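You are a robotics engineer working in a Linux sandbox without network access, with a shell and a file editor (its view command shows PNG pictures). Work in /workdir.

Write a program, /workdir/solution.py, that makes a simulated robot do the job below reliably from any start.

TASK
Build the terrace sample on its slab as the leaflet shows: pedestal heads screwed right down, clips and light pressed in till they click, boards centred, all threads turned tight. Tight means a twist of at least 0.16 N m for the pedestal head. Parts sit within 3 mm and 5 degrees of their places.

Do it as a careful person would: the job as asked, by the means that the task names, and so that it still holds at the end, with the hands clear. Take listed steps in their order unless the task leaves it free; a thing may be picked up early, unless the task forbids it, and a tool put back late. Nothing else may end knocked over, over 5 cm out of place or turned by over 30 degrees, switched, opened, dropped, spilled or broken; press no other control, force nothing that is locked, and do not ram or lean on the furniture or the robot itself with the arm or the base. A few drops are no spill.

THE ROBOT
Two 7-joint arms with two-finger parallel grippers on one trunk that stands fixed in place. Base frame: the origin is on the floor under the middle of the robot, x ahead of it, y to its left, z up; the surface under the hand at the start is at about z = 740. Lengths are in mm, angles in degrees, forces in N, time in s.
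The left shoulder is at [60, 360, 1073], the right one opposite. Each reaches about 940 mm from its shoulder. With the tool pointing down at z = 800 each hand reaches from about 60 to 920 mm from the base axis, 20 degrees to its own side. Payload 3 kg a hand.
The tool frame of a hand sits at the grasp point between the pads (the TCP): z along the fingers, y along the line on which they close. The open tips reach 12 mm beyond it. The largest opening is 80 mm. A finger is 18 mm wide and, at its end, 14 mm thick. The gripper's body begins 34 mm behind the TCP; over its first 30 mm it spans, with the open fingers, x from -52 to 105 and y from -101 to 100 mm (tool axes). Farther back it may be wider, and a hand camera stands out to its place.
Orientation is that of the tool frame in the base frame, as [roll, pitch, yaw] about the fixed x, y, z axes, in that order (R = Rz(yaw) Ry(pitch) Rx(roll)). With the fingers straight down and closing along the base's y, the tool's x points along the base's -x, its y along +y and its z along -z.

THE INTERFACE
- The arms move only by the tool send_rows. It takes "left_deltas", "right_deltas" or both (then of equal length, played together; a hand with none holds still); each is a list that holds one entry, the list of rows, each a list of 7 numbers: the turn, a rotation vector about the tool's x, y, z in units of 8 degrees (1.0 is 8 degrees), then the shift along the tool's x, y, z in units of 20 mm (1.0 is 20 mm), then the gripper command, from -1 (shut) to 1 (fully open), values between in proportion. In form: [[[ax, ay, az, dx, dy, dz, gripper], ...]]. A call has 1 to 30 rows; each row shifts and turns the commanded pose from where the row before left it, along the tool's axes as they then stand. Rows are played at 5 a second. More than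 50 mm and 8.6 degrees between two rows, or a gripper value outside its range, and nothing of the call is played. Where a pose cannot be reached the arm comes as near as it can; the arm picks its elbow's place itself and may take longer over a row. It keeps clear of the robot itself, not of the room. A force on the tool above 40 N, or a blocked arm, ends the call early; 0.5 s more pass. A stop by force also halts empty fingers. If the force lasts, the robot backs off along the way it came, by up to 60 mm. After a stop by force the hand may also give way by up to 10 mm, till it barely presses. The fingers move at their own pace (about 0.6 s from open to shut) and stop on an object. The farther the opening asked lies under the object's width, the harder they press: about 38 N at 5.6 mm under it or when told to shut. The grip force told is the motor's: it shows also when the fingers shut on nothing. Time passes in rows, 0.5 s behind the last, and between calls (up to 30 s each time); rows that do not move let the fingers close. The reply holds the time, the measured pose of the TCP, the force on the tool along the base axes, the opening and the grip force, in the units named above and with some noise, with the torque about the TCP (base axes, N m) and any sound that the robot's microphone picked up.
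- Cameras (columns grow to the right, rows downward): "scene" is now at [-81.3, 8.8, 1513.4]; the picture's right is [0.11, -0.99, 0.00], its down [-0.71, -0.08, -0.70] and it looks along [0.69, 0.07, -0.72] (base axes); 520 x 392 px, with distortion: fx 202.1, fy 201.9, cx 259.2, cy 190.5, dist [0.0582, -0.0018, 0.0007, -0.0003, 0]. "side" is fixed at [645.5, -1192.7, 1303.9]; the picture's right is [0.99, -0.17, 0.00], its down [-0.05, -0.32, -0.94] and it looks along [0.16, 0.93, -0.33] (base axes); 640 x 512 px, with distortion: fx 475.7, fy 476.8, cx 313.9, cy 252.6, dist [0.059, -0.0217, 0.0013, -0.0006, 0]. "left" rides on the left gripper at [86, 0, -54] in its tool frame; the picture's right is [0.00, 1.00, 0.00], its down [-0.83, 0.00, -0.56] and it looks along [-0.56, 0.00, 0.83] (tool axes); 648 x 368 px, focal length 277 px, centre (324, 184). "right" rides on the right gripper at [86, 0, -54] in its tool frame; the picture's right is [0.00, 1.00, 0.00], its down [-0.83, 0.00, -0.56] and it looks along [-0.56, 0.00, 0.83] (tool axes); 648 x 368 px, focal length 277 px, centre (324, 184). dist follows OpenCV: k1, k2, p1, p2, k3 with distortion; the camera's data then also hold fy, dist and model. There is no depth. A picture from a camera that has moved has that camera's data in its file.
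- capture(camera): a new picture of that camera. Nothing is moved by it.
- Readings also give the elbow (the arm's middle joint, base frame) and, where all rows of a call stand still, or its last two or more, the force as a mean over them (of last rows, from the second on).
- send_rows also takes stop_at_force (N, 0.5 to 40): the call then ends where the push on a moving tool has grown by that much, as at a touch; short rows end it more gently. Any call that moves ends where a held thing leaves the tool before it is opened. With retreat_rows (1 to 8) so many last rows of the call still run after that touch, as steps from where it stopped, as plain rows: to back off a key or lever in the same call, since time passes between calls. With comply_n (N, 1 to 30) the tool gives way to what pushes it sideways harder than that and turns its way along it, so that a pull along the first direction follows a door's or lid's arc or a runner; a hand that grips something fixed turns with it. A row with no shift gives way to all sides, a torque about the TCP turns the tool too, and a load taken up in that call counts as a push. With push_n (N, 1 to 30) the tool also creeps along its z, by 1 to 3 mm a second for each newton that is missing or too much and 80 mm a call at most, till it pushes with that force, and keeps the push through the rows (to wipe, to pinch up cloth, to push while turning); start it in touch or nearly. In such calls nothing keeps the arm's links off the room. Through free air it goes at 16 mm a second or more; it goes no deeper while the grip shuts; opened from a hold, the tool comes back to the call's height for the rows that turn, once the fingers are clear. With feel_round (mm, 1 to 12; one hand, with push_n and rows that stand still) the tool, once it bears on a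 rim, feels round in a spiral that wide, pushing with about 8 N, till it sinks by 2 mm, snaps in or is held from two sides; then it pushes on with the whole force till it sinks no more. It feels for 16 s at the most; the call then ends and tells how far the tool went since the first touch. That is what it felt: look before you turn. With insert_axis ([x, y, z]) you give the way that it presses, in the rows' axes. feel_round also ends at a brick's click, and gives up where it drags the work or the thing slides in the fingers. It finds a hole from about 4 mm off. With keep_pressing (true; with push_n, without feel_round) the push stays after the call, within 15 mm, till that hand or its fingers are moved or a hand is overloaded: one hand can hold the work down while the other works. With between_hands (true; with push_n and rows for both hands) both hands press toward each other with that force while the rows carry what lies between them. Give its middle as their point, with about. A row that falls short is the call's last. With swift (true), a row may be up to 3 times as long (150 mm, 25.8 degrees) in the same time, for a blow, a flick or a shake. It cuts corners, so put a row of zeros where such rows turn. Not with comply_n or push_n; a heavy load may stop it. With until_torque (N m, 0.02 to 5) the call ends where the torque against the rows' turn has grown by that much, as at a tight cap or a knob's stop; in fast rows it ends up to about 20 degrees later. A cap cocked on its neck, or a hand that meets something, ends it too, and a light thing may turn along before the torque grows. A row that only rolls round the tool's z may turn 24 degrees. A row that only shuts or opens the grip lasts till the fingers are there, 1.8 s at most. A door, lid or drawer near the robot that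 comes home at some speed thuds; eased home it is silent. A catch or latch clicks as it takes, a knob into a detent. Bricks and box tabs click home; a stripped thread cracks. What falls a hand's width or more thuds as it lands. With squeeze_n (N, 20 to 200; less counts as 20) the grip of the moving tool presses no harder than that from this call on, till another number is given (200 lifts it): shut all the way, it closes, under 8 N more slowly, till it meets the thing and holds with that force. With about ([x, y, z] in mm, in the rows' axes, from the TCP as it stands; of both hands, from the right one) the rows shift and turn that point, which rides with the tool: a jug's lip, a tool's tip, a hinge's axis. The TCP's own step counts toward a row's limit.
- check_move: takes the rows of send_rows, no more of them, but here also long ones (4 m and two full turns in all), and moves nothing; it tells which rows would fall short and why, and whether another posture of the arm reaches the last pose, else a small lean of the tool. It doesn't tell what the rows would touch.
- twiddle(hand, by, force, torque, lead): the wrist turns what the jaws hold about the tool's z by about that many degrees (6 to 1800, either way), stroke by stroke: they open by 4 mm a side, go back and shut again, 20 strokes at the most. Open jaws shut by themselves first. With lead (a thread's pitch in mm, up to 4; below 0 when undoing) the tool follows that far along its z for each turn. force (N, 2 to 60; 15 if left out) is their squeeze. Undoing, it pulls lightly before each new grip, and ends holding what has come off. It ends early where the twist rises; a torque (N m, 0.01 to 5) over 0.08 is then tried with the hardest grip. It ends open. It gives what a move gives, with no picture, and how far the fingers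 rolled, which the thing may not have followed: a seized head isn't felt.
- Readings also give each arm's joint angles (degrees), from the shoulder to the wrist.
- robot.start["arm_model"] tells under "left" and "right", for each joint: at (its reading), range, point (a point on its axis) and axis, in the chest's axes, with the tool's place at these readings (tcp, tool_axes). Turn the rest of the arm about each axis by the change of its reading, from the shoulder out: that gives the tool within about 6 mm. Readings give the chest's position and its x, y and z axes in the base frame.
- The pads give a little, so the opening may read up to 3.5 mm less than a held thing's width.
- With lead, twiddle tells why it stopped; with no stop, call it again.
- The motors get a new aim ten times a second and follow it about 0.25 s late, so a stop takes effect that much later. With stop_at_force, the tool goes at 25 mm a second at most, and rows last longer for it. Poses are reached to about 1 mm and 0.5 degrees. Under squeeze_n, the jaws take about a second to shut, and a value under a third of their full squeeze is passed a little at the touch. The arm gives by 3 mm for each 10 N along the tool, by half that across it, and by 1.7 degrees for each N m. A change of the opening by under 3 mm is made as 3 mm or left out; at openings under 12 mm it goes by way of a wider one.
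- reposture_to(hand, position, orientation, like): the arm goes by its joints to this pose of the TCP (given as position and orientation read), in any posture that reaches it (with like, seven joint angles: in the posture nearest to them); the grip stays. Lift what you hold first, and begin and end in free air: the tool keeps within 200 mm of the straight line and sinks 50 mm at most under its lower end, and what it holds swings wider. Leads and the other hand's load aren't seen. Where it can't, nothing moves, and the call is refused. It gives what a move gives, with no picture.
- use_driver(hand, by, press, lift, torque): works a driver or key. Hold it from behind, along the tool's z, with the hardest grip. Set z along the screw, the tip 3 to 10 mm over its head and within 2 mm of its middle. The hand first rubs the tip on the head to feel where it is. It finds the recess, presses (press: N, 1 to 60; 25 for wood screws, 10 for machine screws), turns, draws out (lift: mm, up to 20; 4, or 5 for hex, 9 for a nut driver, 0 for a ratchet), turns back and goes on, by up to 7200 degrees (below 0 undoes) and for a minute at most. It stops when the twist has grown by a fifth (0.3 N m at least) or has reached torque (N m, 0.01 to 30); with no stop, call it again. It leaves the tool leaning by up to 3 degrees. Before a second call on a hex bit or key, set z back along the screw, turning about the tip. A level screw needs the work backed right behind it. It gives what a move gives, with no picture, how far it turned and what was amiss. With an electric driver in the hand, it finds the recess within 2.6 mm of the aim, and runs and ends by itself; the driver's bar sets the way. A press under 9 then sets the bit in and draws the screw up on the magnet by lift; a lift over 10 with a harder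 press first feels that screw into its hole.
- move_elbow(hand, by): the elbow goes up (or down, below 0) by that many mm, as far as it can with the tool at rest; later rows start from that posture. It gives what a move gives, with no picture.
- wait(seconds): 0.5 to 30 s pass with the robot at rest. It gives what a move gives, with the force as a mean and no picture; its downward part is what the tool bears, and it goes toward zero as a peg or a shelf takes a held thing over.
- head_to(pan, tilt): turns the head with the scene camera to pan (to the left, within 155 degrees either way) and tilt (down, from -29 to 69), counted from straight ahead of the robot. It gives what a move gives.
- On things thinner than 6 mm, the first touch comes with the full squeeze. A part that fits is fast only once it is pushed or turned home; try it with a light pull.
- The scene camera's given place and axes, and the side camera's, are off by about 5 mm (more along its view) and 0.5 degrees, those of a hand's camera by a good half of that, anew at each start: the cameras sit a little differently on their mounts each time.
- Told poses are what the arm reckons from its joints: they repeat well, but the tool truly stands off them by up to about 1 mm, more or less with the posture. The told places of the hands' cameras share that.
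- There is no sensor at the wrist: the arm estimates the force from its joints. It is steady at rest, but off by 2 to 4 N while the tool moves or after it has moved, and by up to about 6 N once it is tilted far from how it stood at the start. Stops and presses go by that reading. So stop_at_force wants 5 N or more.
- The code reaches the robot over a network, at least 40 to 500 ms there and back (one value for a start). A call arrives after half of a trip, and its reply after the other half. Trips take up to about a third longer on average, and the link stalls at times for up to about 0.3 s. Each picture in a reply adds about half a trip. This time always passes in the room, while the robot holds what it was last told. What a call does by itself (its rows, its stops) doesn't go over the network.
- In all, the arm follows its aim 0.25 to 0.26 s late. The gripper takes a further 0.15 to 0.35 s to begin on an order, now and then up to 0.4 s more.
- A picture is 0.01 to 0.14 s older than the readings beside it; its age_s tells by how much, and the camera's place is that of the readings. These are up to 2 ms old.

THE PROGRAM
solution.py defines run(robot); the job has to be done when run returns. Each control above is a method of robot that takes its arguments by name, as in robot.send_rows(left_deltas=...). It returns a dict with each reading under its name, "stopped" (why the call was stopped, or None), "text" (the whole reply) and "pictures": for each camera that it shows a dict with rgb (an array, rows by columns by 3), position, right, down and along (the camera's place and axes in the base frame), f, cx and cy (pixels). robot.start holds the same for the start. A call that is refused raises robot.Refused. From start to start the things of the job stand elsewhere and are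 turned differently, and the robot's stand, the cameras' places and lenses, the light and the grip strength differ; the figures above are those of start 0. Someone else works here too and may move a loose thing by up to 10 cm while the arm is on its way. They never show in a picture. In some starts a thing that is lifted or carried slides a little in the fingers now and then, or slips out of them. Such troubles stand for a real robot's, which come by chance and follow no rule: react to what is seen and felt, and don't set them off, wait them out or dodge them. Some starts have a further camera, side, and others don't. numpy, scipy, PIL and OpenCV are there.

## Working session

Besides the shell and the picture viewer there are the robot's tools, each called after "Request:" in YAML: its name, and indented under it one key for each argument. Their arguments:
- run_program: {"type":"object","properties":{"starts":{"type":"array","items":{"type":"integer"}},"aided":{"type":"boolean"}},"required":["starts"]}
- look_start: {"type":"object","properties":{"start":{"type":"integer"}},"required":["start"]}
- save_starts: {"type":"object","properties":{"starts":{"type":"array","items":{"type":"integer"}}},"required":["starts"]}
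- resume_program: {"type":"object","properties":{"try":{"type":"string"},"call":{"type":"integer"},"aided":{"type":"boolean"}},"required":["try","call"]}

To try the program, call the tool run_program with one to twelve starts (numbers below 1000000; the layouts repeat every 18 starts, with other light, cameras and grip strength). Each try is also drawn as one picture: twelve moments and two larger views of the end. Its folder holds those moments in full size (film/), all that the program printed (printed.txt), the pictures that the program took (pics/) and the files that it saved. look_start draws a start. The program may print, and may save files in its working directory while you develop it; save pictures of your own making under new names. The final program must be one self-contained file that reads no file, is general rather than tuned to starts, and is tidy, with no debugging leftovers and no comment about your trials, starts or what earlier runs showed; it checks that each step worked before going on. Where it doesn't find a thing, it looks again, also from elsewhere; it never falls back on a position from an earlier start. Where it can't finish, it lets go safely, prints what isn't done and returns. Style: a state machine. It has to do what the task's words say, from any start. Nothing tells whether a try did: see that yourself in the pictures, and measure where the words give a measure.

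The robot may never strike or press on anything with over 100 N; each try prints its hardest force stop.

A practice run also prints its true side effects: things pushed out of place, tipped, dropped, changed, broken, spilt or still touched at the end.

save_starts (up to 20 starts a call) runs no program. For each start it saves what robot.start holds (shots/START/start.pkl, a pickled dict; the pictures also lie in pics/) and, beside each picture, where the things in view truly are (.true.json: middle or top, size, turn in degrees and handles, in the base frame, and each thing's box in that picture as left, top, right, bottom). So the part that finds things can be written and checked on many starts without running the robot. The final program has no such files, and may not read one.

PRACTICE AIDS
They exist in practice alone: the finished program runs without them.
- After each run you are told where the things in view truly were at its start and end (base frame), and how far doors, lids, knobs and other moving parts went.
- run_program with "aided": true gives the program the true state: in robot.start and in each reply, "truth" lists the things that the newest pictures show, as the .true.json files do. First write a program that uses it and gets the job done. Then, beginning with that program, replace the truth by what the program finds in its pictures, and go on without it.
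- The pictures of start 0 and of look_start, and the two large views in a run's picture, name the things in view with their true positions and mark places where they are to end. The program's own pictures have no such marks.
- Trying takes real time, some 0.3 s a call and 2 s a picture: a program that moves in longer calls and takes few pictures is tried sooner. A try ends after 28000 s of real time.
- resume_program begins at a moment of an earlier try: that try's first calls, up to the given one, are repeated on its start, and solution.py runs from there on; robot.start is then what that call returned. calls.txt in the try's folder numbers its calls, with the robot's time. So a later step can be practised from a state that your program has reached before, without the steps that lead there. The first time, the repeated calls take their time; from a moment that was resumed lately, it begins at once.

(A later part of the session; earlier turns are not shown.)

```bash
cd /workdir && sed -n 431,830p dev/p6_job.py
```

```text
        self.lose(joist, "lies on its side")
        for way in (across, -across) if self.visits[State.TIP_OVER, self.seat] % 2 else (-across, across):
            beside = Part(TOUCH_POINT, pose(joist.middle - 40 * way + 8 * UP))
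            plan = best_plan(world, [arm], [beside], pose(48 * way) @ beside.pose)
            if plan:
                break
        else:
            raise Trouble("the joist is out of reach")
        self.make_room_for(arm)
        arm.opening = 0
        self.travel(arm, shift(z=35) @ plan.tool)
        if not arm.move(plan.tool, step=5, stop_at_force=TOUCH):
            arm.move(pose(48 * way) @ plan.tool, step=4, stop_at_force=TOUCH)
        arm.move(pose(35 * UP - 5 * way) @ arm.aim, step=10)
        return State.FIND_FALLEN

    def sight(self):
        """See from close by where the part lies now, and settle on the hold."""
        plan, kind = self.plan, self.plan.part.kind
        plan.arm.opening = kind.opening
        self.find_again(plan.arm, plan.part, plan.tool[:3, :3])
        better = best_plan(self.world, [plan.arm], [plan.part], self.goal)
        if better is None:
            raise Trouble(f"the fingers have no room at the {kind.name}")
        plan.hold, plan.turn = better.hold, better.turn
        return State.GRASP

    def grasp(self):
        plan, arm, part = self.plan, self.plan.arm, self.plan.part
        part.misses.append(plan.hold)
        tool = plan.centred_tool(self.world)
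        skin = apply(inverse(tool), part.skin)
        near = tool @ shift(z=skin[abs(skin[:, 0]) < 20, 2].min() - TIP - 10)
        self.travel(arm, near)
        if part.kind in BOARDS and len(part.misses) < 3 and not self.world.runs_through(arm.shoot(), part):
            raise Trouble(f"the {part.kind.name} has been moved")
        if arm.approach(near, tool, step=5) and norm(arm.pose[:3, 3] - tool[:3, 3]) > 2:
            if not part.kind.period and not part.fallen:
                tips = [(x, side * (arm.opening + FINGER) / 2, TIP) for x in (-12, 0, 12) for side in (-1, 1)]
                part.bumps.append(apply(arm.pose, tips))
            raise Trouble(f"a finger met something beside the {part.kind.name}")
        arm.grip(0)
        if abs(arm.width - (part.kind.stem if plan.from_below and part.kind.stem else part.kind.width)) > 3.5:
            raise Trouble(f"the jaws didn't close on the {part.kind.name}")
        part.misses.pop()
        self.vacated.append((part.kind, part.pose))
        part.pose = part.pose @ spin("z", plan.turn)
        part.pass_to(arm)
        part.local = shift(y=-apply(part.local, (0, 0, plan.hold.height + 7))[1]) @ part.local
        arm.load = part
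        if arm.move(shift(z=20) @ arm.aim, step=5, stop_at_force=HELD_FAST):
            raise Trouble(f"the {part.kind.name} is caught")
        return State.CARRY

    # ------------------------------------------------------------ putting it in its place

    def best_placing(self, place):
        """How the load, as it now sits in the fingers, is best brought to a place: (cost, turn, rise)."""
        arm, part = self.plan.arm, self.plan.part
        return best_turn(self.world, arm, part.kind, place, inverse(part.local), self.world.obstacles(),
                         placing=True, leeway=5)

    def home_tool(self):
        """The tool's pose with its load at the goal, and how far over that the fingers have to stay."""
        arm, part = self.plan.arm, self.plan.part
        cost, angle, rise = self.best_placing(self.goal)
        if cost == math.inf:
            raise Trouble(f"the {arm.side} hand has no room at the {part.kind.name}'s place")
        self.plan.turn = angle
        return self.goal @ spin("z", angle) @ inverse(part.local), rise

    def way_back(self):
        """Where the load can be set down again: where it came from, or else at another free place."""
        origin = self.vacated[-1][1]
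        places = itertools.chain([origin], self.resting_places(self.plan.part))
        return next((place for place in places if self.best_placing(place)[0] < math.inf), origin)

    def carry(self):
        """Bring the part over its place, and see both of them in one picture."""
        world, arm, part = self.world, self.plan.arm, self.plan.part
        if self.plan.from_below and self.plan.resting_place is None:
            return State.TURN_OVER
        tool, _ = self.home_tool()
        aside = np.zeros(3)
        if part.kind.period and self.plan.resting_place is None:
            across = self.goal[:3, 1]
            toward = arm.shoulder if part.kind is JOIST else apply(world.slab.pose, (-20, 0, 0))
            aside = 80 * across * np.sign(across @ (toward - self.goal[:3, 3]))
        hover = pose(aside + HOVER * UP) @ tool
        inward = (hover - arm.aim)[0, 3]
        if part.kind in BOARDS and inward > 20:     # away from the table's edge first
            self.travel(arm, shift(inward) @ arm.aim, land=False)
        self.travel(arm, hover, rest=2)
        self.shot = arm.shoot()
        part.pose = world.fit_in_hand(self.shot, part)
        if part.kind in BOARDS and world.shows_groove(self.shot, part):
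            return State.TURN_OVER
        if self.plan.resting_place is None:
            self.find_slab_again(arm)
            if self.seat.on:
                world.refine(self.shot, self.seat.on.part)
        return State.LOWER

    def turn_over(self):
        """Pass a part that is held upside down to the other hand, which takes it from the opposite side."""
        plan, giver, part = self.plan, self.plan.arm, self.plan.part
        kind, hold = part.kind, Hold(max(3, plan.hold.height))
        free = taker = next(arm for arm in self.arms if arm is not giver)
        self.unwind(taker)
        self.travel(giver, pose(self.world.slab.at + 250 * UP, turn("x", -90 * giver.sign) @ DOWN), rest=2)
        actual = part.pose if plan.from_below else kind.turned_over(part.pose)
        actual = min((actual @ spin("z", angle) for angle in kind.turns), key=lambda place: place[:3, 0] @ giver.aim[:3, 0])
        taker.opening = min(80, kind.opening + 16)
        tool = actual @ hold.tool(taker.opening) @ shift(30 + part.local[0, 3] if kind.period else 0)
        try:
            self.travel(taker, tool @ shift(z=-70))
            if taker.approach(tool @ shift(z=-35), tool, step=5):
                raise Trouble(f"a finger met the {kind.name}")
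            taker.grip(0)
            if abs(taker.width - kind.width) > 3.5:
                raise Trouble(f"the jaws didn't close on the {kind.name}")
            part.pass_to(taker)
            part.pose, taker.load, giver.load = actual, part, None
            plan.arm, plan.hold, plan.resting_place, free = taker, hold, None, giver
        finally:
            free.grip(80)
            free.move(free.aim @ shift(z=-70), step=18)
            self.make_room_for(plan.arm)
        return State.CARRY

    def lower(self):
        """Let the part down till it bears, wriggling it off any rim. After a setback, try a little to each side too."""
        arm, kind = self.plan.arm, self.plan.part.kind
        tool, rise = self.home_tool()
        seated = self.plan.resting_place is None
        deepest, enough = tool[2, 3] + rise - 3, tool[2, 3] + max(rise, seated * kind.rest) + 2
        self.link.snaps = 0
        arm.move(shift(z=kind.entry + 35) @ tool, step=30)
        for x, y in ((0, 0), (2.5, 0), (-2.5, 0), (0, 2.5), (0, -2.5))[:5 if self.plan.setbacks else 1]:
            aimed = pose(tool[:3, :3] @ (x, y, 0) * (1, 1, 0)) @ tool
            arm.approach(shift(z=kind.entry + 8) @ aimed, shift(z=rise - 3) @ aimed, step=3)
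            if seated and not self.link.snaps and arm.pose[2, 3] > enough:
                arm.wriggle()
                arm.move(shift(z=min(0, deepest - arm.aim[2, 3])) @ arm.aim, step=2.5, stop_at_force=TOUCH - 2)
            if self.link.snaps or arm.pose[2, 3] < enough:
                return State.PRESS if kind.stem and seated and not rise else State.RELEASE
            if arm.move(shift(z=kind.entry + 14) @ aimed, step=5, stop_at_force=HELD_FAST):
                break
        raise Trouble(f"the {kind.name} doesn't go into its place")

    def press_down(self, arm):
        """Press till a click. Under load the hand drifts away from its shoulder, so it is steered against that."""
        inward = -turn("z", arm.bearing(arm.pose[:3, 3]))[:, 0]
        for _ in range(12):
            force = arm.read("force") - arm.free_force
            if self.link.snaps or force[2] > PRESS_LIMIT:
                break
            arm.move(pose(2.5 * (0.15 * inward - UP) + 0.08 * force * (1, 1, 0)) @ arm.aim)
        arm.move(arm.pose, step=8)

    def press(self):
        self.press_down(self.plan.arm)
        return State.RELEASE

    def release(self):
        """Ease the hand up a little, so that the fingertips don't scrape as they open, and let go."""
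        arm, part = self.plan.arm, self.plan.part
        seated = self.plan.resting_place is None
        self.plan.fast = part.kind.stem > 0 and self.link.snaps > 0
        arm.move(shift(z=max(0.0, (arm.pose - arm.aim)[2, 3]) + 0.8) @ arm.aim)
        arm.load = None
        part.pass_to(self.world.slab if seated else None)
        arm.grip(part.kind.opening)
        if seated and part.kind is HEAD:
            return State.SCREW
        part.pose = self.goal @ spin("z", self.plan.turn)
        arm.move(arm.aim @ shift(z=-35), step=18)
        return State.CHECK if seated else State.CHOOSE

    def screw(self):
        """Turn the head down stroke by stroke, with a grip so light that it slips before the slab would turn."""
        arm, head = self.plan.arm, self.plan.part
        lowest = (self.goal @ HEAD.holds[0].tool(HEAD.opening))[:3, 3]
        height = max(0.0, head.at[2] - self.goal[2, 3])
        reach = {hand: hand.spare_reach(pose(lowest, hand.facing(lowest))) for hand in self.arms}
        if reach[arm] < min(3, max(reach.values())):
            arm.move(arm.aim @ shift(z=-55), step=18)
            arm = self.plan.arm = max(reach, key=reach.get)
            self.make_room_for(arm)
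        at_head = norm(arm.aim[:3, 3] - lowest - height * UP) < 15
        upright = pose(lowest + height * UP, turn("z", arm.angles(arm.aim)[0]) @ DOWN if at_head else arm.facing(lowest))
        arm.opening = HEAD.opening
        if not at_head:
            self.travel(arm, shift(z=60) @ upright)
            if arm.approach(shift(z=45) @ upright, upright, step=5):
                raise Trouble("a finger met the head")
        arm.move(upright)
        if tilt(arm.pose) < 177:
            raise Trouble("the hand doesn't stand upright over the head")
        first_yaw = arm.middle_yaw(lowest) + STROKE / 2
        for _ in range(9):
            arm.roll(arm.angles(arm.aim)[0] - first_yaw)
            arm.grip(0, squeeze=20)
            if abs(arm.width - HEAD.width) > 3.5:
                raise Trouble("the jaws didn't close on the head")
            stopped = arm.roll(STROKE, min(height, PITCH * STROKE / 360), until_torque=TIGHT)
            self.plan.fast = stopped and first_yaw - arm.angles(arm.pose)[0] < 30
            height = max(0.0, arm.aim[2, 3] - lowest[2])
            arm.grip(HEAD.opening)
            if self.plan.fast:
                head.pose = self.goal
                arm.move(shift(z=55) @ arm.aim, step=18)
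                return State.CHECK
        raise Trouble("the head doesn't get tight")

    def push(self):
        """Press home, with the shut fingertips, a part that sits in its hole but wasn't heard to click."""
        arm, part = self.plan.arm, self.plan.part
        top = Part(TOUCH_POINT, pose(self.goal[:3, 3] + part.kind.size[2] * UP))
        plan = best_plan(self.world, [arm], [top], top.pose)
        if plan is None:
            raise Trouble(f"the {part.kind.name} is out of reach")
        arm.opening, self.link.snaps = 0, 0
        self.travel(arm, shift(z=35) @ plan.tool)
        met = arm.approach(shift(z=15) @ plan.tool, shift(z=-8) @ plan.tool, step=3)
        if met:
            self.press_down(arm)
        self.plan.fast = met and (self.link.snaps > 0 or arm.pose[2, 3] < plan.tool[2, 3] + 0.5)
        arm.move(shift(z=35) @ arm.aim, step=18)
        arm.opening, part.pose = part.kind.opening, self.goal
        if not self.plan.fast:
            raise self.lose(part, "doesn't go home")
        return State.CHECK

    def check(self):
        """See that the part sits where it belongs; if it doesn't seem to, look from another side as well."""
        world, arm, part = self.world, self.plan.arm, self.plan.part
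        kind = part.kind
        for aside in (0, 50):
            place = slid_toward(kind, self.goal, part.pose)
            axes = arm.aim[:3, :3] if kind.period and not aside else arm.facing(place[:3, 3], aside * arm.sign)
            self.look(arm, apply(place, (0, 0, kind.size[2] / 2)), kind.view, axes)
            self.find_slab_again(arm)
            place = slid_toward(kind, self.goal, part.pose) @ spin("z", self.plan.turn)
            result = world.find_over(self.shot, part, place)
            miss = misplacement(kind, place, result.pose)
            if result.good and norm(miss) < 2.3:
                break
        part.pose = result.pose
        if not result.good:
            raise self.lose(part, "isn't at its place")
        if norm(miss[:2]) < 2.5 and (kind is HEAD or kind.stem) and (miss[2] > 4 or not self.plan.fast):
            return State.SCREW if kind is HEAD else State.PUSH
        if norm(miss) > 2.3 and not self.plan.fast:
            part.pass_to(None)
            raise Trouble(f"the {kind.name} doesn't sit in its place")
        part.pose, self.seat.part = slid_toward(kind, place, result.pose), part
        self.lost = None
        world.refine(self.shot, part)
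        if kind in BOARDS:
            self.centre_board(self.seat)
        return State.CHOOSE

    def centre_board(self, seat):
        """Push a board along its clips till both ends stand out alike."""
        world, board = self.world, seat.part
        for attempt in range(4):
            result = fit([self.shot], board, world.parts, (5, 1, 0.3, 0, 0, 0.7), 10, riders=self.riders(seat))
            if not result.good:
                self.look_at_sample(self.arms[attempt % 2])
                continue
            self.shift_with_riders(seat, result.pose)
            place = self.place_of(seat)
            off = (inverse(place) @ board.pose)[0, 3]
            if abs(off) < CENTRED + 0.2 * attempt:
                return
            outward = place[:3, 0] * np.sign(off)
            end = place[:3, 3] + outward * (BOARD.size[0] + 9) + 20 * UP
            arm = self.nearer_arm(end)
            tool = pose(end, turn("z", heading(outward) + 180) @ DOWN)
            self.make_room_for(arm)
            arm.opening = 0
            beside = pose(outward * (abs(off) + 6)) @ tool
            self.travel(arm, shift(z=25) @ beside)
            if arm.move(beside, step=5, stop_at_force=TOUCH):
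                raise Trouble(f"a finger met the {board.kind.name}")
            arm.move(pose(2 * outward) @ tool, step=1.5, rest=1)
            arm.move(pose(outward * (outward @ (tool - arm.pose)[:3, 3])) @ arm.aim, step=1, rest=1)
            arm.move(beside, shift(z=40) @ beside, step=15)
            self.shift_with_riders(seat, pose(-abs(off) * outward) @ board.pose)
            arm.opening = BOARD.opening
            self.look_at_sample(arm)
        raise Trouble(f"the {board.kind.name} isn't centred")

    def look_at_sample(self, arm):
        """A picture that shows the ends of the boards together with the label and the front pedestals."""
        self.look(arm, self.world.slab.at + 40 * UP, 320)
        self.find_slab_again(arm)

    def riders(self, seat):
        return [other.part for other in self.seats if other.on is seat and other.part]

    def shift_with_riders(self, seat, place):
        change = place @ inverse(seat.part.pose)
        for part in (seat.part, *self.riders(seat)):
            part.pose = change @ part.pose

    # ------------------------------------------------------------ finishing

    def return_slab(self):
        """Push the slab back to about where it stood."""
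        self.stage, slab = State.RETURN_SLAB, self.world.slab
        way = (inverse(slab.pose) @ self.world.slab_home)[0, 3]
        if way < 30:
            return State.CENTRE
        arm = self.nearer_arm(slab.at)
        self.make_room_for(arm)
        behind = slab.pose @ pose((-SLAB.size[0] - 17, 0, 21.5), turn("y", -12) @ DOWN)
        ahead = slab.pose[:3, 0]
        arm.opening = 80
        self.travel(arm, pose(35 * UP - 25 * ahead) @ behind)
        if arm.move(behind, step=5, stop_at_force=TOUCH):
            raise Trouble("a finger met the slab")
        arm.move(pose((way - 5) * ahead) @ behind, step=3)
        arm.move(pose(15 * UP - 25 * ahead) @ arm.aim, step=10)
        slab.pose = pose((way - 15) * ahead) @ slab.pose
        self.look_at_sample(arm)
        if norm(slab.at - self.world.slab_home[:3, 3]) > 35:
            raise Trouble("the slab didn't go back")
        return State.CENTRE

    def centre(self):
        """A last look at the boards, which pressing in the light or pushing the slab may have shifted."""
        self.stage = State.CENTRE
        self.look_at_sample(self.nearer_arm(self.world.slab.at))
        for seat in self.seats:
            if seat.kind in BOARDS:
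                self.centre_board(seat)
        return State.PARK

    def may_have_clicked(self, part):
        """Whether a held part is so far in its hole that it could lift what it sits in."""
        off = part.at - self.place_of(self.seat)[:3, 3]
        return part.kind.stem and norm(off) < 15 and (self.link.snaps > 0 or off[2] < part.kind.rest + 2)

    def recover(self):
        """Get the hands free after a setback, and take up the step again."""
        self.link.call("wait", seconds=1)
        for arm in self.arms:
            arm.aim = arm.pose
            if arm.holds_load:
                if self.may_have_clicked(arm.load):
                    return State.RELEASE
                if not arm.move(shift(z=30) @ arm.aim, step=5, stop_at_force=HELD_FAST):
                    self.plan.setbacks += 1
                    if self.plan.setbacks >= 2:
                        self.plan.resting_place = self.way_back()
                        arm.load.misses.append(self.plan.hold)
                    return State.CARRY
                if norm(arm.load.at - self.goal[:3, 3]) < 15:
                    return State.RELEASE
                arm.load.pass_to(None)
            elif arm.load:
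                self.lose(arm.load, "fell")
            arm.load = None
            if arm.width > 5 and arm.opening < arm.width - 2:
                arm.grip(min(80, arm.width + 10))
            if arm.aim[2, 3] < self.world.table + 170:
                arm.move(arm.aim @ shift(z=-50), step=15)
        if self.lost and self.lost not in self.world.parts:
            return State.FIND_FALLEN
        unchecked = self.plan and self.plan.part.bearer is self.world.slab and self.seat.part is None
        return State.CHECK if unchecked else self.stage

    def give_up(self):
        """Tell what is left undone, and bring what is held back over the place that it came from."""
        left = [seat.kind.name for seat in self.seats if seat.part is None]
        print("Not done:", ", ".join(left) or "putting the slab back and the last centring of the boards")
        for arm in self.arms:
            arm.aim = arm.pose
            free = arm.holds_load and not self.may_have_clicked(arm.load)
            if free and not arm.move(shift(z=30) @ arm.aim, step=5, stop_at_force=HELD_FAST):
                self.plan.resting_place = self.way_back()
                self.travel(arm, shift(z=25) @ self.home_tool()[0])
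        return State.PARK

    def park(self):
        """Set down what is still held, and take the hands away."""
        for arm in self.arms:
            if arm.holds_load:
                arm.move(shift(z=self.world.table - 3 - arm.load.skin[:, 2].min()) @ arm.aim, step=4, stop_at_force=TOUCH)
            arm.load = None
            if arm.opening < arm.width - 2:
                arm.grip(min(80, arm.width + 10))
            self.travel(arm, self.parking(arm))
        return State.DONE


def run(robot):
    Job(robot).run()
```

```bash
cd /workdir && cat dev/p3_vision.py
```

```text
# ---------------------------------------------------------------- seeing

CAMERA = np.array([86.0, 0.0, -54.0])       # a hand camera's place and line of sight in the tool frame
SIGHT = np.array([-0.5613, 0.0, 0.8277])

# For each colour: the mix of red, green and blue that drops across its outline, and the least drop that counts.
CONTRAST = {"dark": ((-1 / 3, -1 / 3, -1 / 3), 0.10), "strip": ((-1 / 3, -1 / 3, -1 / 3), 0.08),
            "edge": ((1 / 3, 1 / 3, 1 / 3), 0.06), "lens": ((1 / 3, 1 / 3, 1 / 3), 0.08),
            "red": ((0.93, -1.07, -0.07), 0.08), "blue": ((-0.57, -0.57, 0.93), 0.10), "yellow": ((0, 1, -1), 0.15),
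            "green": ((-1, 1, 0), 0.07), "wood": ((0.9, -0.1, -1.1), 0.05), "tan": ((1, 0, -1), 0.08),
            "steel": ((-1, 0, 1), 0.06), "black": ((-1 / 3, -1 / 3, -1 / 3), 0.035), "rim": ((1 / 3, 1 / 3, 1 / 3), 0.04)}
# Red less green and green less blue, over the brightness.
HUES = {"grey": (0, 0), "red": (0.85, 0.1), "blue": (-0.33, -0.7), "yellow": (0.18, 0.68), "green": (-0.35, 0.03),
        "wood": (0.27, 0.19), "tan": (0.15, 0.26)}
UNDECIDED = 0.4     # what a hidden pixel counts for


class Shot:
    """A picture from a hand's camera, scaled so that the table is white."""

    def __init__(self, picture, mount=np.eye(4)):
        rgb = picture["rgb"].astype(np.float32)
        light = rgb.mean(2)
        grey = np.ptp(rgb, axis=2) < 0.28 * light
        grey &= light >= np.median(light[grey])
        self.rgb = rgb / np.median(rgb[grey], axis=0)
        axes = np.column_stack([picture["right"], picture["down"], picture["along"]])
        self.told = pose(picture["position"], Rotation.from_matrix(axes).as_matrix())
        self.camera = self.told @ mount
        self.focus, self.centre = picture["f"], np.array([picture["cx"], picture["cy"]]) - 0.5
        self.fingers = []       # the hand's own fingers, which hide things
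        self.contrasts = {}

    def pixels(self, points):
        """Where points given in the camera's frame appear."""
        return self.centre + self.focus * points[..., :2] / np.maximum(points[..., 2:], 1.0)

    def sample(self, image, points, outside):
        """What an image of this picture's size holds at a grid of points given in the base frame."""
        where = np.float32(self.pixels(apply(inverse(self.camera), points)))
        return cv2.remap(image, where, None, cv2.INTER_NEAREST, borderValue=outside)

    def contrast(self, colour):
        if colour not in self.contrasts:
            self.contrasts[colour] = self.rgb @ np.float32(CONTRAST[colour][0])
        return self.contrasts[colour]

    def mask(self, colour):
        """How much each pixel looks like that colour, from 0 to 1."""
        rgb = cv2.GaussianBlur(self.rgb, (0, 0), 0.7)
        light = rgb.mean(2)
        hue = -np.diff(rgb, axis=2) / (light[..., None] + 0.1)
        nearest = np.argmin([((hue - centre) ** 2).sum(2) for centre in HUES.values()], axis=0)
        named = {name: nearest == index for index, name in enumerate(HUES)}
        if colour == "strip":
            around = cv2.morphologyEx(light, cv2.MORPH_CLOSE, np.ones((11, 11)))
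            return np.float32(np.clip((0.86 - light / (around + 0.05)) / 0.25, 0, 1) * named["grey"])
        if colour == "lens":
            around = cv2.morphologyEx(light, cv2.MORPH_OPEN, np.ones((41, 41)))
            return np.float32((light > 1.2 * around) & (light > 0.75) & named["grey"])
        if colour == "black":
            around = cv2.medianBlur(np.uint8(np.clip(light * 128, 0, 255)), 45) / 128
            return np.float32(np.clip((0.55 - light / (around + 0.02)) / 0.2, 0, 1) * named["grey"])
        if colour == "rim":
            step = cv2.morphologyEx(light, cv2.MORPH_GRADIENT, np.ones((3, 3)))
            return np.float32(np.clip((step - 0.03) / 0.06, 0, 1) * named["grey"])
        if colour == "dark":
            return np.float32(np.clip((0.68 - light) / 0.2, 0, 1) * named["grey"])
        return np.float32(named[colour])


def spot(shot, kind, level):
    """Likely poses of parts of a kind that lie flat at that height, the likeliest first."""
    grain, corner, size = 2.0, np.array([380.0, -660.0]), (350, 660)
    marks = [solid for solid in kind.solids if solid.mark]
    ground = np.stack(np.meshgrid(*(corner[k] + grain * np.arange(size[k]) for k in (0, 1)), indexing="ij"), -1)
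    half = int(max(np.linalg.norm(solid.points[:, :2], axis=1).max() for solid in marks) / grain) + 6

    def draw(canvas, points, value):
        cv2.fillConvexPoly(canvas, cv2.convexHull(np.int32(16 * points[:, ::-1])), value, shift=4)

    plans = {}
    for solid in marks:
        if solid.colour not in plans:
            heights = np.full((*size, 1), level + solid.top)
            where = np.float32(shot.pixels(apply(inverse(shot.camera), np.dstack([ground, heights]))))
            plans[solid.colour] = cv2.remap(shot.mask(solid.colour), where[..., 0], where[..., 1], cv2.INTER_LINEAR)
    yaws = np.arange(-kind.period / 2, kind.period / 2, 3.0) if kind.period else [0.0]
    best, best_yaw = np.zeros(size, np.float32), np.zeros(size)
    for yaw in yaws:
        score = 0
        for colour, plan in plans.items():
            inside = np.zeros((2 * half + 1, 2 * half + 1), np.float32)
            for solid in marks:
                if solid.colour == colour:
                    draw(inside, (solid.points @ turn("z", yaw).T)[:, :2] / grain + half, 1)
            if colour == "rim":
                inside -= cv2.erode(inside, np.ones((3, 3)))
            around = cv2.dilate(inside, np.ones((9, 9))) - inside
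            score += cv2.filter2D(plan, -1, inside / inside.sum() - 0.6 * around / around.sum()) / len(plans)
        best_yaw[score > best] = yaw
        best = np.maximum(best, score)
    found = []
    while best.max() > 0.35 and len(found) < 14:
        index = np.unravel_index(best.argmax(), size)
        found.append(flat(*ground[index], level, best_yaw[index]))
        draw(best, (apply(found[-1], 1.3 * np.vstack([m.points for m in marks]))[:, :2] - corner) / grain, 0)
    return found


def outline(shot, points):
    """Evenly spaced points on the outline of a convex piece (camera frame), with their pixels and outward normals."""
    pixels = shot.pixels(points)
    hull = cv2.convexHull(np.float32(pixels), returnPoints=False)[:, 0]
    hull = np.append(hull, hull[0])
    sides = np.diff(pixels[hull], axis=0)
    lengths = np.linalg.norm(sides, axis=1) + 1e-9
    ends = np.append(0, np.cumsum(lengths))
    steps = np.linspace(0, ends[-1], int(np.clip(ends[-1] / 3.5, 12, 1200)), endpoint=False)
    side = np.searchsorted(ends, steps, "right") - 1
    share = ((steps - ends[side]) / lengths[side])[:, None]
    first, second = points[hull[side]], points[hull[side + 1]]
    share = share * first[:, 2:] / (share * first[:, 2:] + (1 - share) * second[:, 2:])
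    samples = first + share * (second - first)
    return samples, shot.pixels(samples), sides[side, ::-1] * (1, -1) / lengths[side, None]


def visible_outlines(shot, camera, sought, others):
    """The outlines of the sought parts that nothing hides, as (colour, points in the base frame, pixels, normals)."""
    pieces = []
    for index, (solids, place) in enumerate(sought + others + shot.fingers):
        eye = apply(inverse(place), camera[:3, 3])[2]
        pieces += [(place[2, 3] + abs(eye) - abs(eye - solid.top), apply(place, solid.points), solid.colour,
                    index < len(sought)) for solid in solids]
    pieces = [piece[1:] for piece in sorted(pieces, key=lambda piece: piece[0])]
    height, width = shot.rgb.shape[:2]
    front = np.full((height, width), -1, np.int16)
    drawn, to_camera = [], inverse(camera)
    for index, (points, colour, wanted) in enumerate(pieces):
        points = apply(to_camera, points)
        points = points[points[:, 2] > 20]
        if len(points) > 3:
            cv2.fillConvexPoly(front, cv2.convexHull(np.int32(16 * shot.pixels(points))), index, shift=4)
            if wanted and colour:
                drawn.append((index, colour, points))
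    colours = np.array([colour or "" for _, colour, _ in pieces] + [""])
    for index, colour, points in drawn:
        samples, pixels, normals = outline(shot, points)
        keep = ((pixels > 5) & (pixels < (width - 6, height - 6))).all(1)
        samples, pixels, normals = samples[keep], pixels[keep], normals[keep]
        inside, outside = (front[tuple(np.rint(pixels + step * normals).astype(int).T[::-1])] for step in (-1, 3))
        keep = (inside == index) & (outside < index) & (colours[outside] != colour)
        if keep.any():
            yield colour, apply(camera, samples[keep]), pixels[keep], normals[keep]


def find_edges(shot, colour, pixels, normals, reach):
    """The offsets along the normals to the strongest nearby edge of that colour, and where there is one."""
    image = shot.contrast(colour)
    steps = np.arange(-reach - 2, reach + 2.01, 0.5)
    profile = 0
    for aside in (-1, 0, 1):
        where = np.float32((pixels + aside * normals[:, ::-1] * (-1, 1))[:, None] + steps[:, None] * normals[:, None])
        profile += cv2.remap(image, where[..., 0], where[..., 1], cv2.INTER_LINEAR, borderMode=cv2.BORDER_REPLICATE) / 3
    smooth = (profile[:, :-2] + profile[:, 1:-1] + profile[:, 2:]) / 3
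    drop = smooth[:, :-4] - smooth[:, 4:]
    if colour in ("edge", "rim", "lens"):
        drop = abs(drop)
    before, here, after, steps = drop[:, :-2], drop[:, 1:-1], drop[:, 2:], steps[4:-4]
    peaks = here * (here >= before) * (here > after)
    best = np.arange(len(pixels)), np.argmax(peaks * np.exp(-0.5 * (steps / (reach + 1)) ** 2), axis=1)
    bend = np.minimum(before[best] - 2 * here[best] + after[best], -1e-6)
    return steps[best[1]] + 0.25 * (before[best] - after[best]) / bend, peaks[best] > CONTRAST[colour][1]


def match_outlines(shot, camera, sought, others, reach):
    """The visible outline points, the edge pixels found for them, their normals, and which of them have an edge."""
    rows = [np.zeros((0, 8))]
    for colour, points, pixels, normals in visible_outlines(shot, camera, sought, others):
        offsets, seen = find_edges(shot, colour, pixels, normals, max(2, round(reach)))
        rows.append(np.column_stack([points, pixels + (offsets * seen)[:, None] * normals, normals, seen]))
    points, edges, normals, seen = np.hsplit(np.vstack(rows), (3, 5, 7))
    return points, edges, normals, seen[:, 0] > 0


@dataclass
class Fit:
    kind: Kind
    pose: np.ndarray
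    mount: np.ndarray           # the correction found for the camera's place
    expected: int               # how many outline points should show
    count: int = 0              # how many of them lie on an edge
    lengthwise: float = 0.0     # the share on an edge among those that fix the part along its length

    @property
    def share(self):
        return self.count / max(self.expected, 1)

    @property
    def score(self):
        return self.share + self.lengthwise

    def support(self):
        """For choosing among poses: like the score, but it counts for less if little of the part would show."""
        return self.score * self.expected / (self.expected + 10)

    @property
    def good(self):
        return self.share > self.kind.proof and self.lengthwise > 0.35 and self.count >= 10

    @property
    def convincing(self):
        """Good enough to believe in a part that wasn't known to be there."""
        return self.good and self.score > (1.6 if self.kind is JOIST else 1.1) and (self.count > 60 or not self.kind.period)


def fit(shots, part, others, slack, reach=10, riders=(), mount_slack=(0,) * 6):
    """Move a part, with what rides on it, till its outlines lie on the pictures' edges.

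    slack: how far it may be off along and about its own axes. mount_slack: the same for the camera on its hand.
    """
    start = part.pose
    members = [(member.kind.solids, inverse(start) @ member.pose) for member in (part, *riders)]
    others = [(other.kind.solids, other.pose) for other in others if other is not part and other not in riders]
    slack = np.array([*slack, *mount_slack], float)
    free = np.eye(12)[slack > 0] * slack
    x = np.zeros(12)

    def misses(x):
        """How far each outline point lies from its edge, along the normal and along the outline."""
        gaps = np.vstack([shot.pixels(apply(inverse(shot.camera @ twist(x[6:])) @ start @ twist(x[:6]), points)) - edges
                          for shot, points, edges in matches])
        return (gaps * normals).sum(1), (gaps * normals[:, ::-1] * (-1, 1)).sum(1)

    for reach in (reach, 0.6 * reach, 0.35 * reach, 2, 2):
        place, matches, normals, seen = start @ twist(x[:6]), [], [], []
        sought = [(solids, place @ local) for solids, local in members]
        for shot in shots:
            points, edges, outward, found = match_outlines(shot, shot.camera @ twist(x[6:]), sought, others, reach)
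            matches.append((shot, apply(inverse(place), points), edges))
            normals.append(outward)
            seen.append(found)
        normals, seen = np.vstack(normals), np.concatenate(seen)
        if seen.sum() < 6:
            return Fit(part.kind, start, np.eye(4), len(seen))
        for _ in range(2):
            miss = misses(x)[0]
            slopes = np.column_stack([(misses(x + 1e-3 * step)[0] - miss) * 1e3 for step in free])
            weighted = slopes.T * seen * 150 / (seen.sum() + 50) / (1 + (miss / max(0.5, reach / 4)) ** 2)
            pull = x[slack > 0] / slack[slack > 0]
            x = x - np.linalg.solve(weighted @ slopes + np.eye(len(free)), weighted @ miss + pull) @ free
    on_edge = seen & (abs(misses(x)[0]) < 1.2)
    across, along = np.subtract(misses(x + np.eye(12)[0]), misses(x)) ** 2
    fixing = across / (across + along + 1e-9) > 0.3
    lengthwise = (on_edge & fixing).sum() / max(fixing.sum(), 4)
    return Fit(part.kind, start @ twist(x[:6]), twist(x[6:]), len(seen), int(on_edge.sum()), lengthwise)


def evidence(shot, colour, parts, table):
    """How much each pixel speaks for an unknown thing of that colour. Where known things may hide one, it is undecided."""
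    alike, tall = np.zeros((2, *shot.rgb.shape[:2]), np.float32)
    for solids, place in [(part.kind.solids, part.pose) for part in parts] + shot.fingers:
        for solid in solids:
            points = apply(inverse(shot.camera) @ place, solid.points)
            if (points[:, 2] > 20).sum() > 3:
                hull = cv2.convexHull(np.int32(shot.pixels(points[points[:, 2] > 20])))
                if place[2, 3] + solid.top > table + 30:
                    cv2.fillConvexPoly(tall, hull, UNDECIDED)
                if (solid.colour or "dark") == colour and (solid.colour or place[2, 3] > table + 30):
                    cv2.fillConvexPoly(alike, hull, 1 - UNDECIDED)
    values = np.maximum(shot.mask(colour) * (1 - cv2.dilate(alike, np.ones((7, 7)))), tall)
    return np.pad(cv2.GaussianBlur(values, (0, 0), 1.2), 1, constant_values=UNDECIDED)


def in_range(points, around, reach):
    near = (abs(points - around) < (reach, reach, 130)).all(-1)
    return near & (points[..., 0] > TABLE_X[0]) & (points[..., 0] < TABLE_X[1])


def guess_bars(shots, around, reach):
    """Poses near a place in which a joist may lie on its side or upside down."""
    for shot, rise in itertools.product(shots, (0, 9, 18)):
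        places = [place for place in spot(shot, BARE_JOIST, around[2] + rise) if in_range(place[:3, 3], around, reach)]
        yield from (JOIST.turned_over(place, roll) for place in places[:2] for roll in (90, 180))


def guess_poses(shots, maps, kind, colour, around, reach):
    """Poses near a place, however tilted, in which a part fills out what the maps show; the likeliest first.

    Many random poses are each improved by random steps, which get smaller from round to round.
    """
    def cover(points):
        for shot, values in zip(shots, maps):
            pixels = np.rint(shot.pixels(apply(inverse(shot.camera), points))).astype(int) + 1
            yield values[pixels[..., 1].clip(0, values.shape[0] - 1), pixels[..., 0].clip(0, values.shape[1] - 1)]

    chance, tries, steps = np.random.default_rng(0), 200, 10
    model = np.vstack([solid.points for solid in kind.solids if solid.colour == colour])
    centre, extent = model.mean(0), np.ptp(model, axis=0).clip(15)
    model = chance.choice(model, 80) - centre
    model = np.vstack([model, model * (1 + 12 / extent)])
    cloud = around + chance.uniform((-reach, -reach, 0), (reach, reach, 130), (200000, 3))
    odds = np.prod(list(cover(cloud)), axis=0, dtype=float) ** 3 * in_range(cloud, around, reach) + 1e-12
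    middles = chance.choice(cloud, tries, p=odds / odds.sum())
    flattest, steepest = (170, 180) if centre[2] < -3 else kind.slants      # a stem shows whole only when it is on top
    angles = chance.uniform((0, flattest, 0), (360, steepest, 360), (tries, 3))
    turns = Rotation.from_euler("ZYZ", angles, degrees=True).as_matrix()
    for spread in np.geomspace(1, 0.06, 24):
        moves = chance.normal(size=(2, tries, steps, 3)) * spread * chance.random((2, tries, steps, 1))
        moves[:, :, 0] = 0
        middles = middles[:, None] + (moves[0] * extent / 2) @ turns.transpose(0, 2, 1)
        turns = turns[:, None] @ Rotation.from_rotvec(moves[1].reshape(-1, 3)).as_matrix().reshape(tries, steps, 3, 3)
        points = middles[:, :, None] + model @ turns.transpose(0, 1, 3, 2)
        inner, outer = np.mean(list(cover(points)), axis=0).reshape(tries, steps, 2, -1).mean(3).transpose(2, 0, 1)
        sunk = (around[2] - points[:, :, :80, 2].min(2)).clip(0)
        tilts = np.degrees(np.arccos(turns[..., 2, 2].clip(-1, 1)))
        barred = ~in_range(middles, around, reach) | (tilts < flattest) | (tilts > steepest)
        scores = inner - 0.5 * outer - 0.02 * sunk - barred
        best = np.arange(tries), scores.argmax(1)
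        middles, turns, scores = middles[best], turns[best], scores[best]
    found = []
    for index in np.argsort(-scores):
        place = pose(middles[index], turns[index]) @ pose(-centre)
        if scores[index] > 0.25 and all(norm((place - other)[:3, 2:] * (20, 1)) > 12 for other in found):
            found.append(place)
    return found
```

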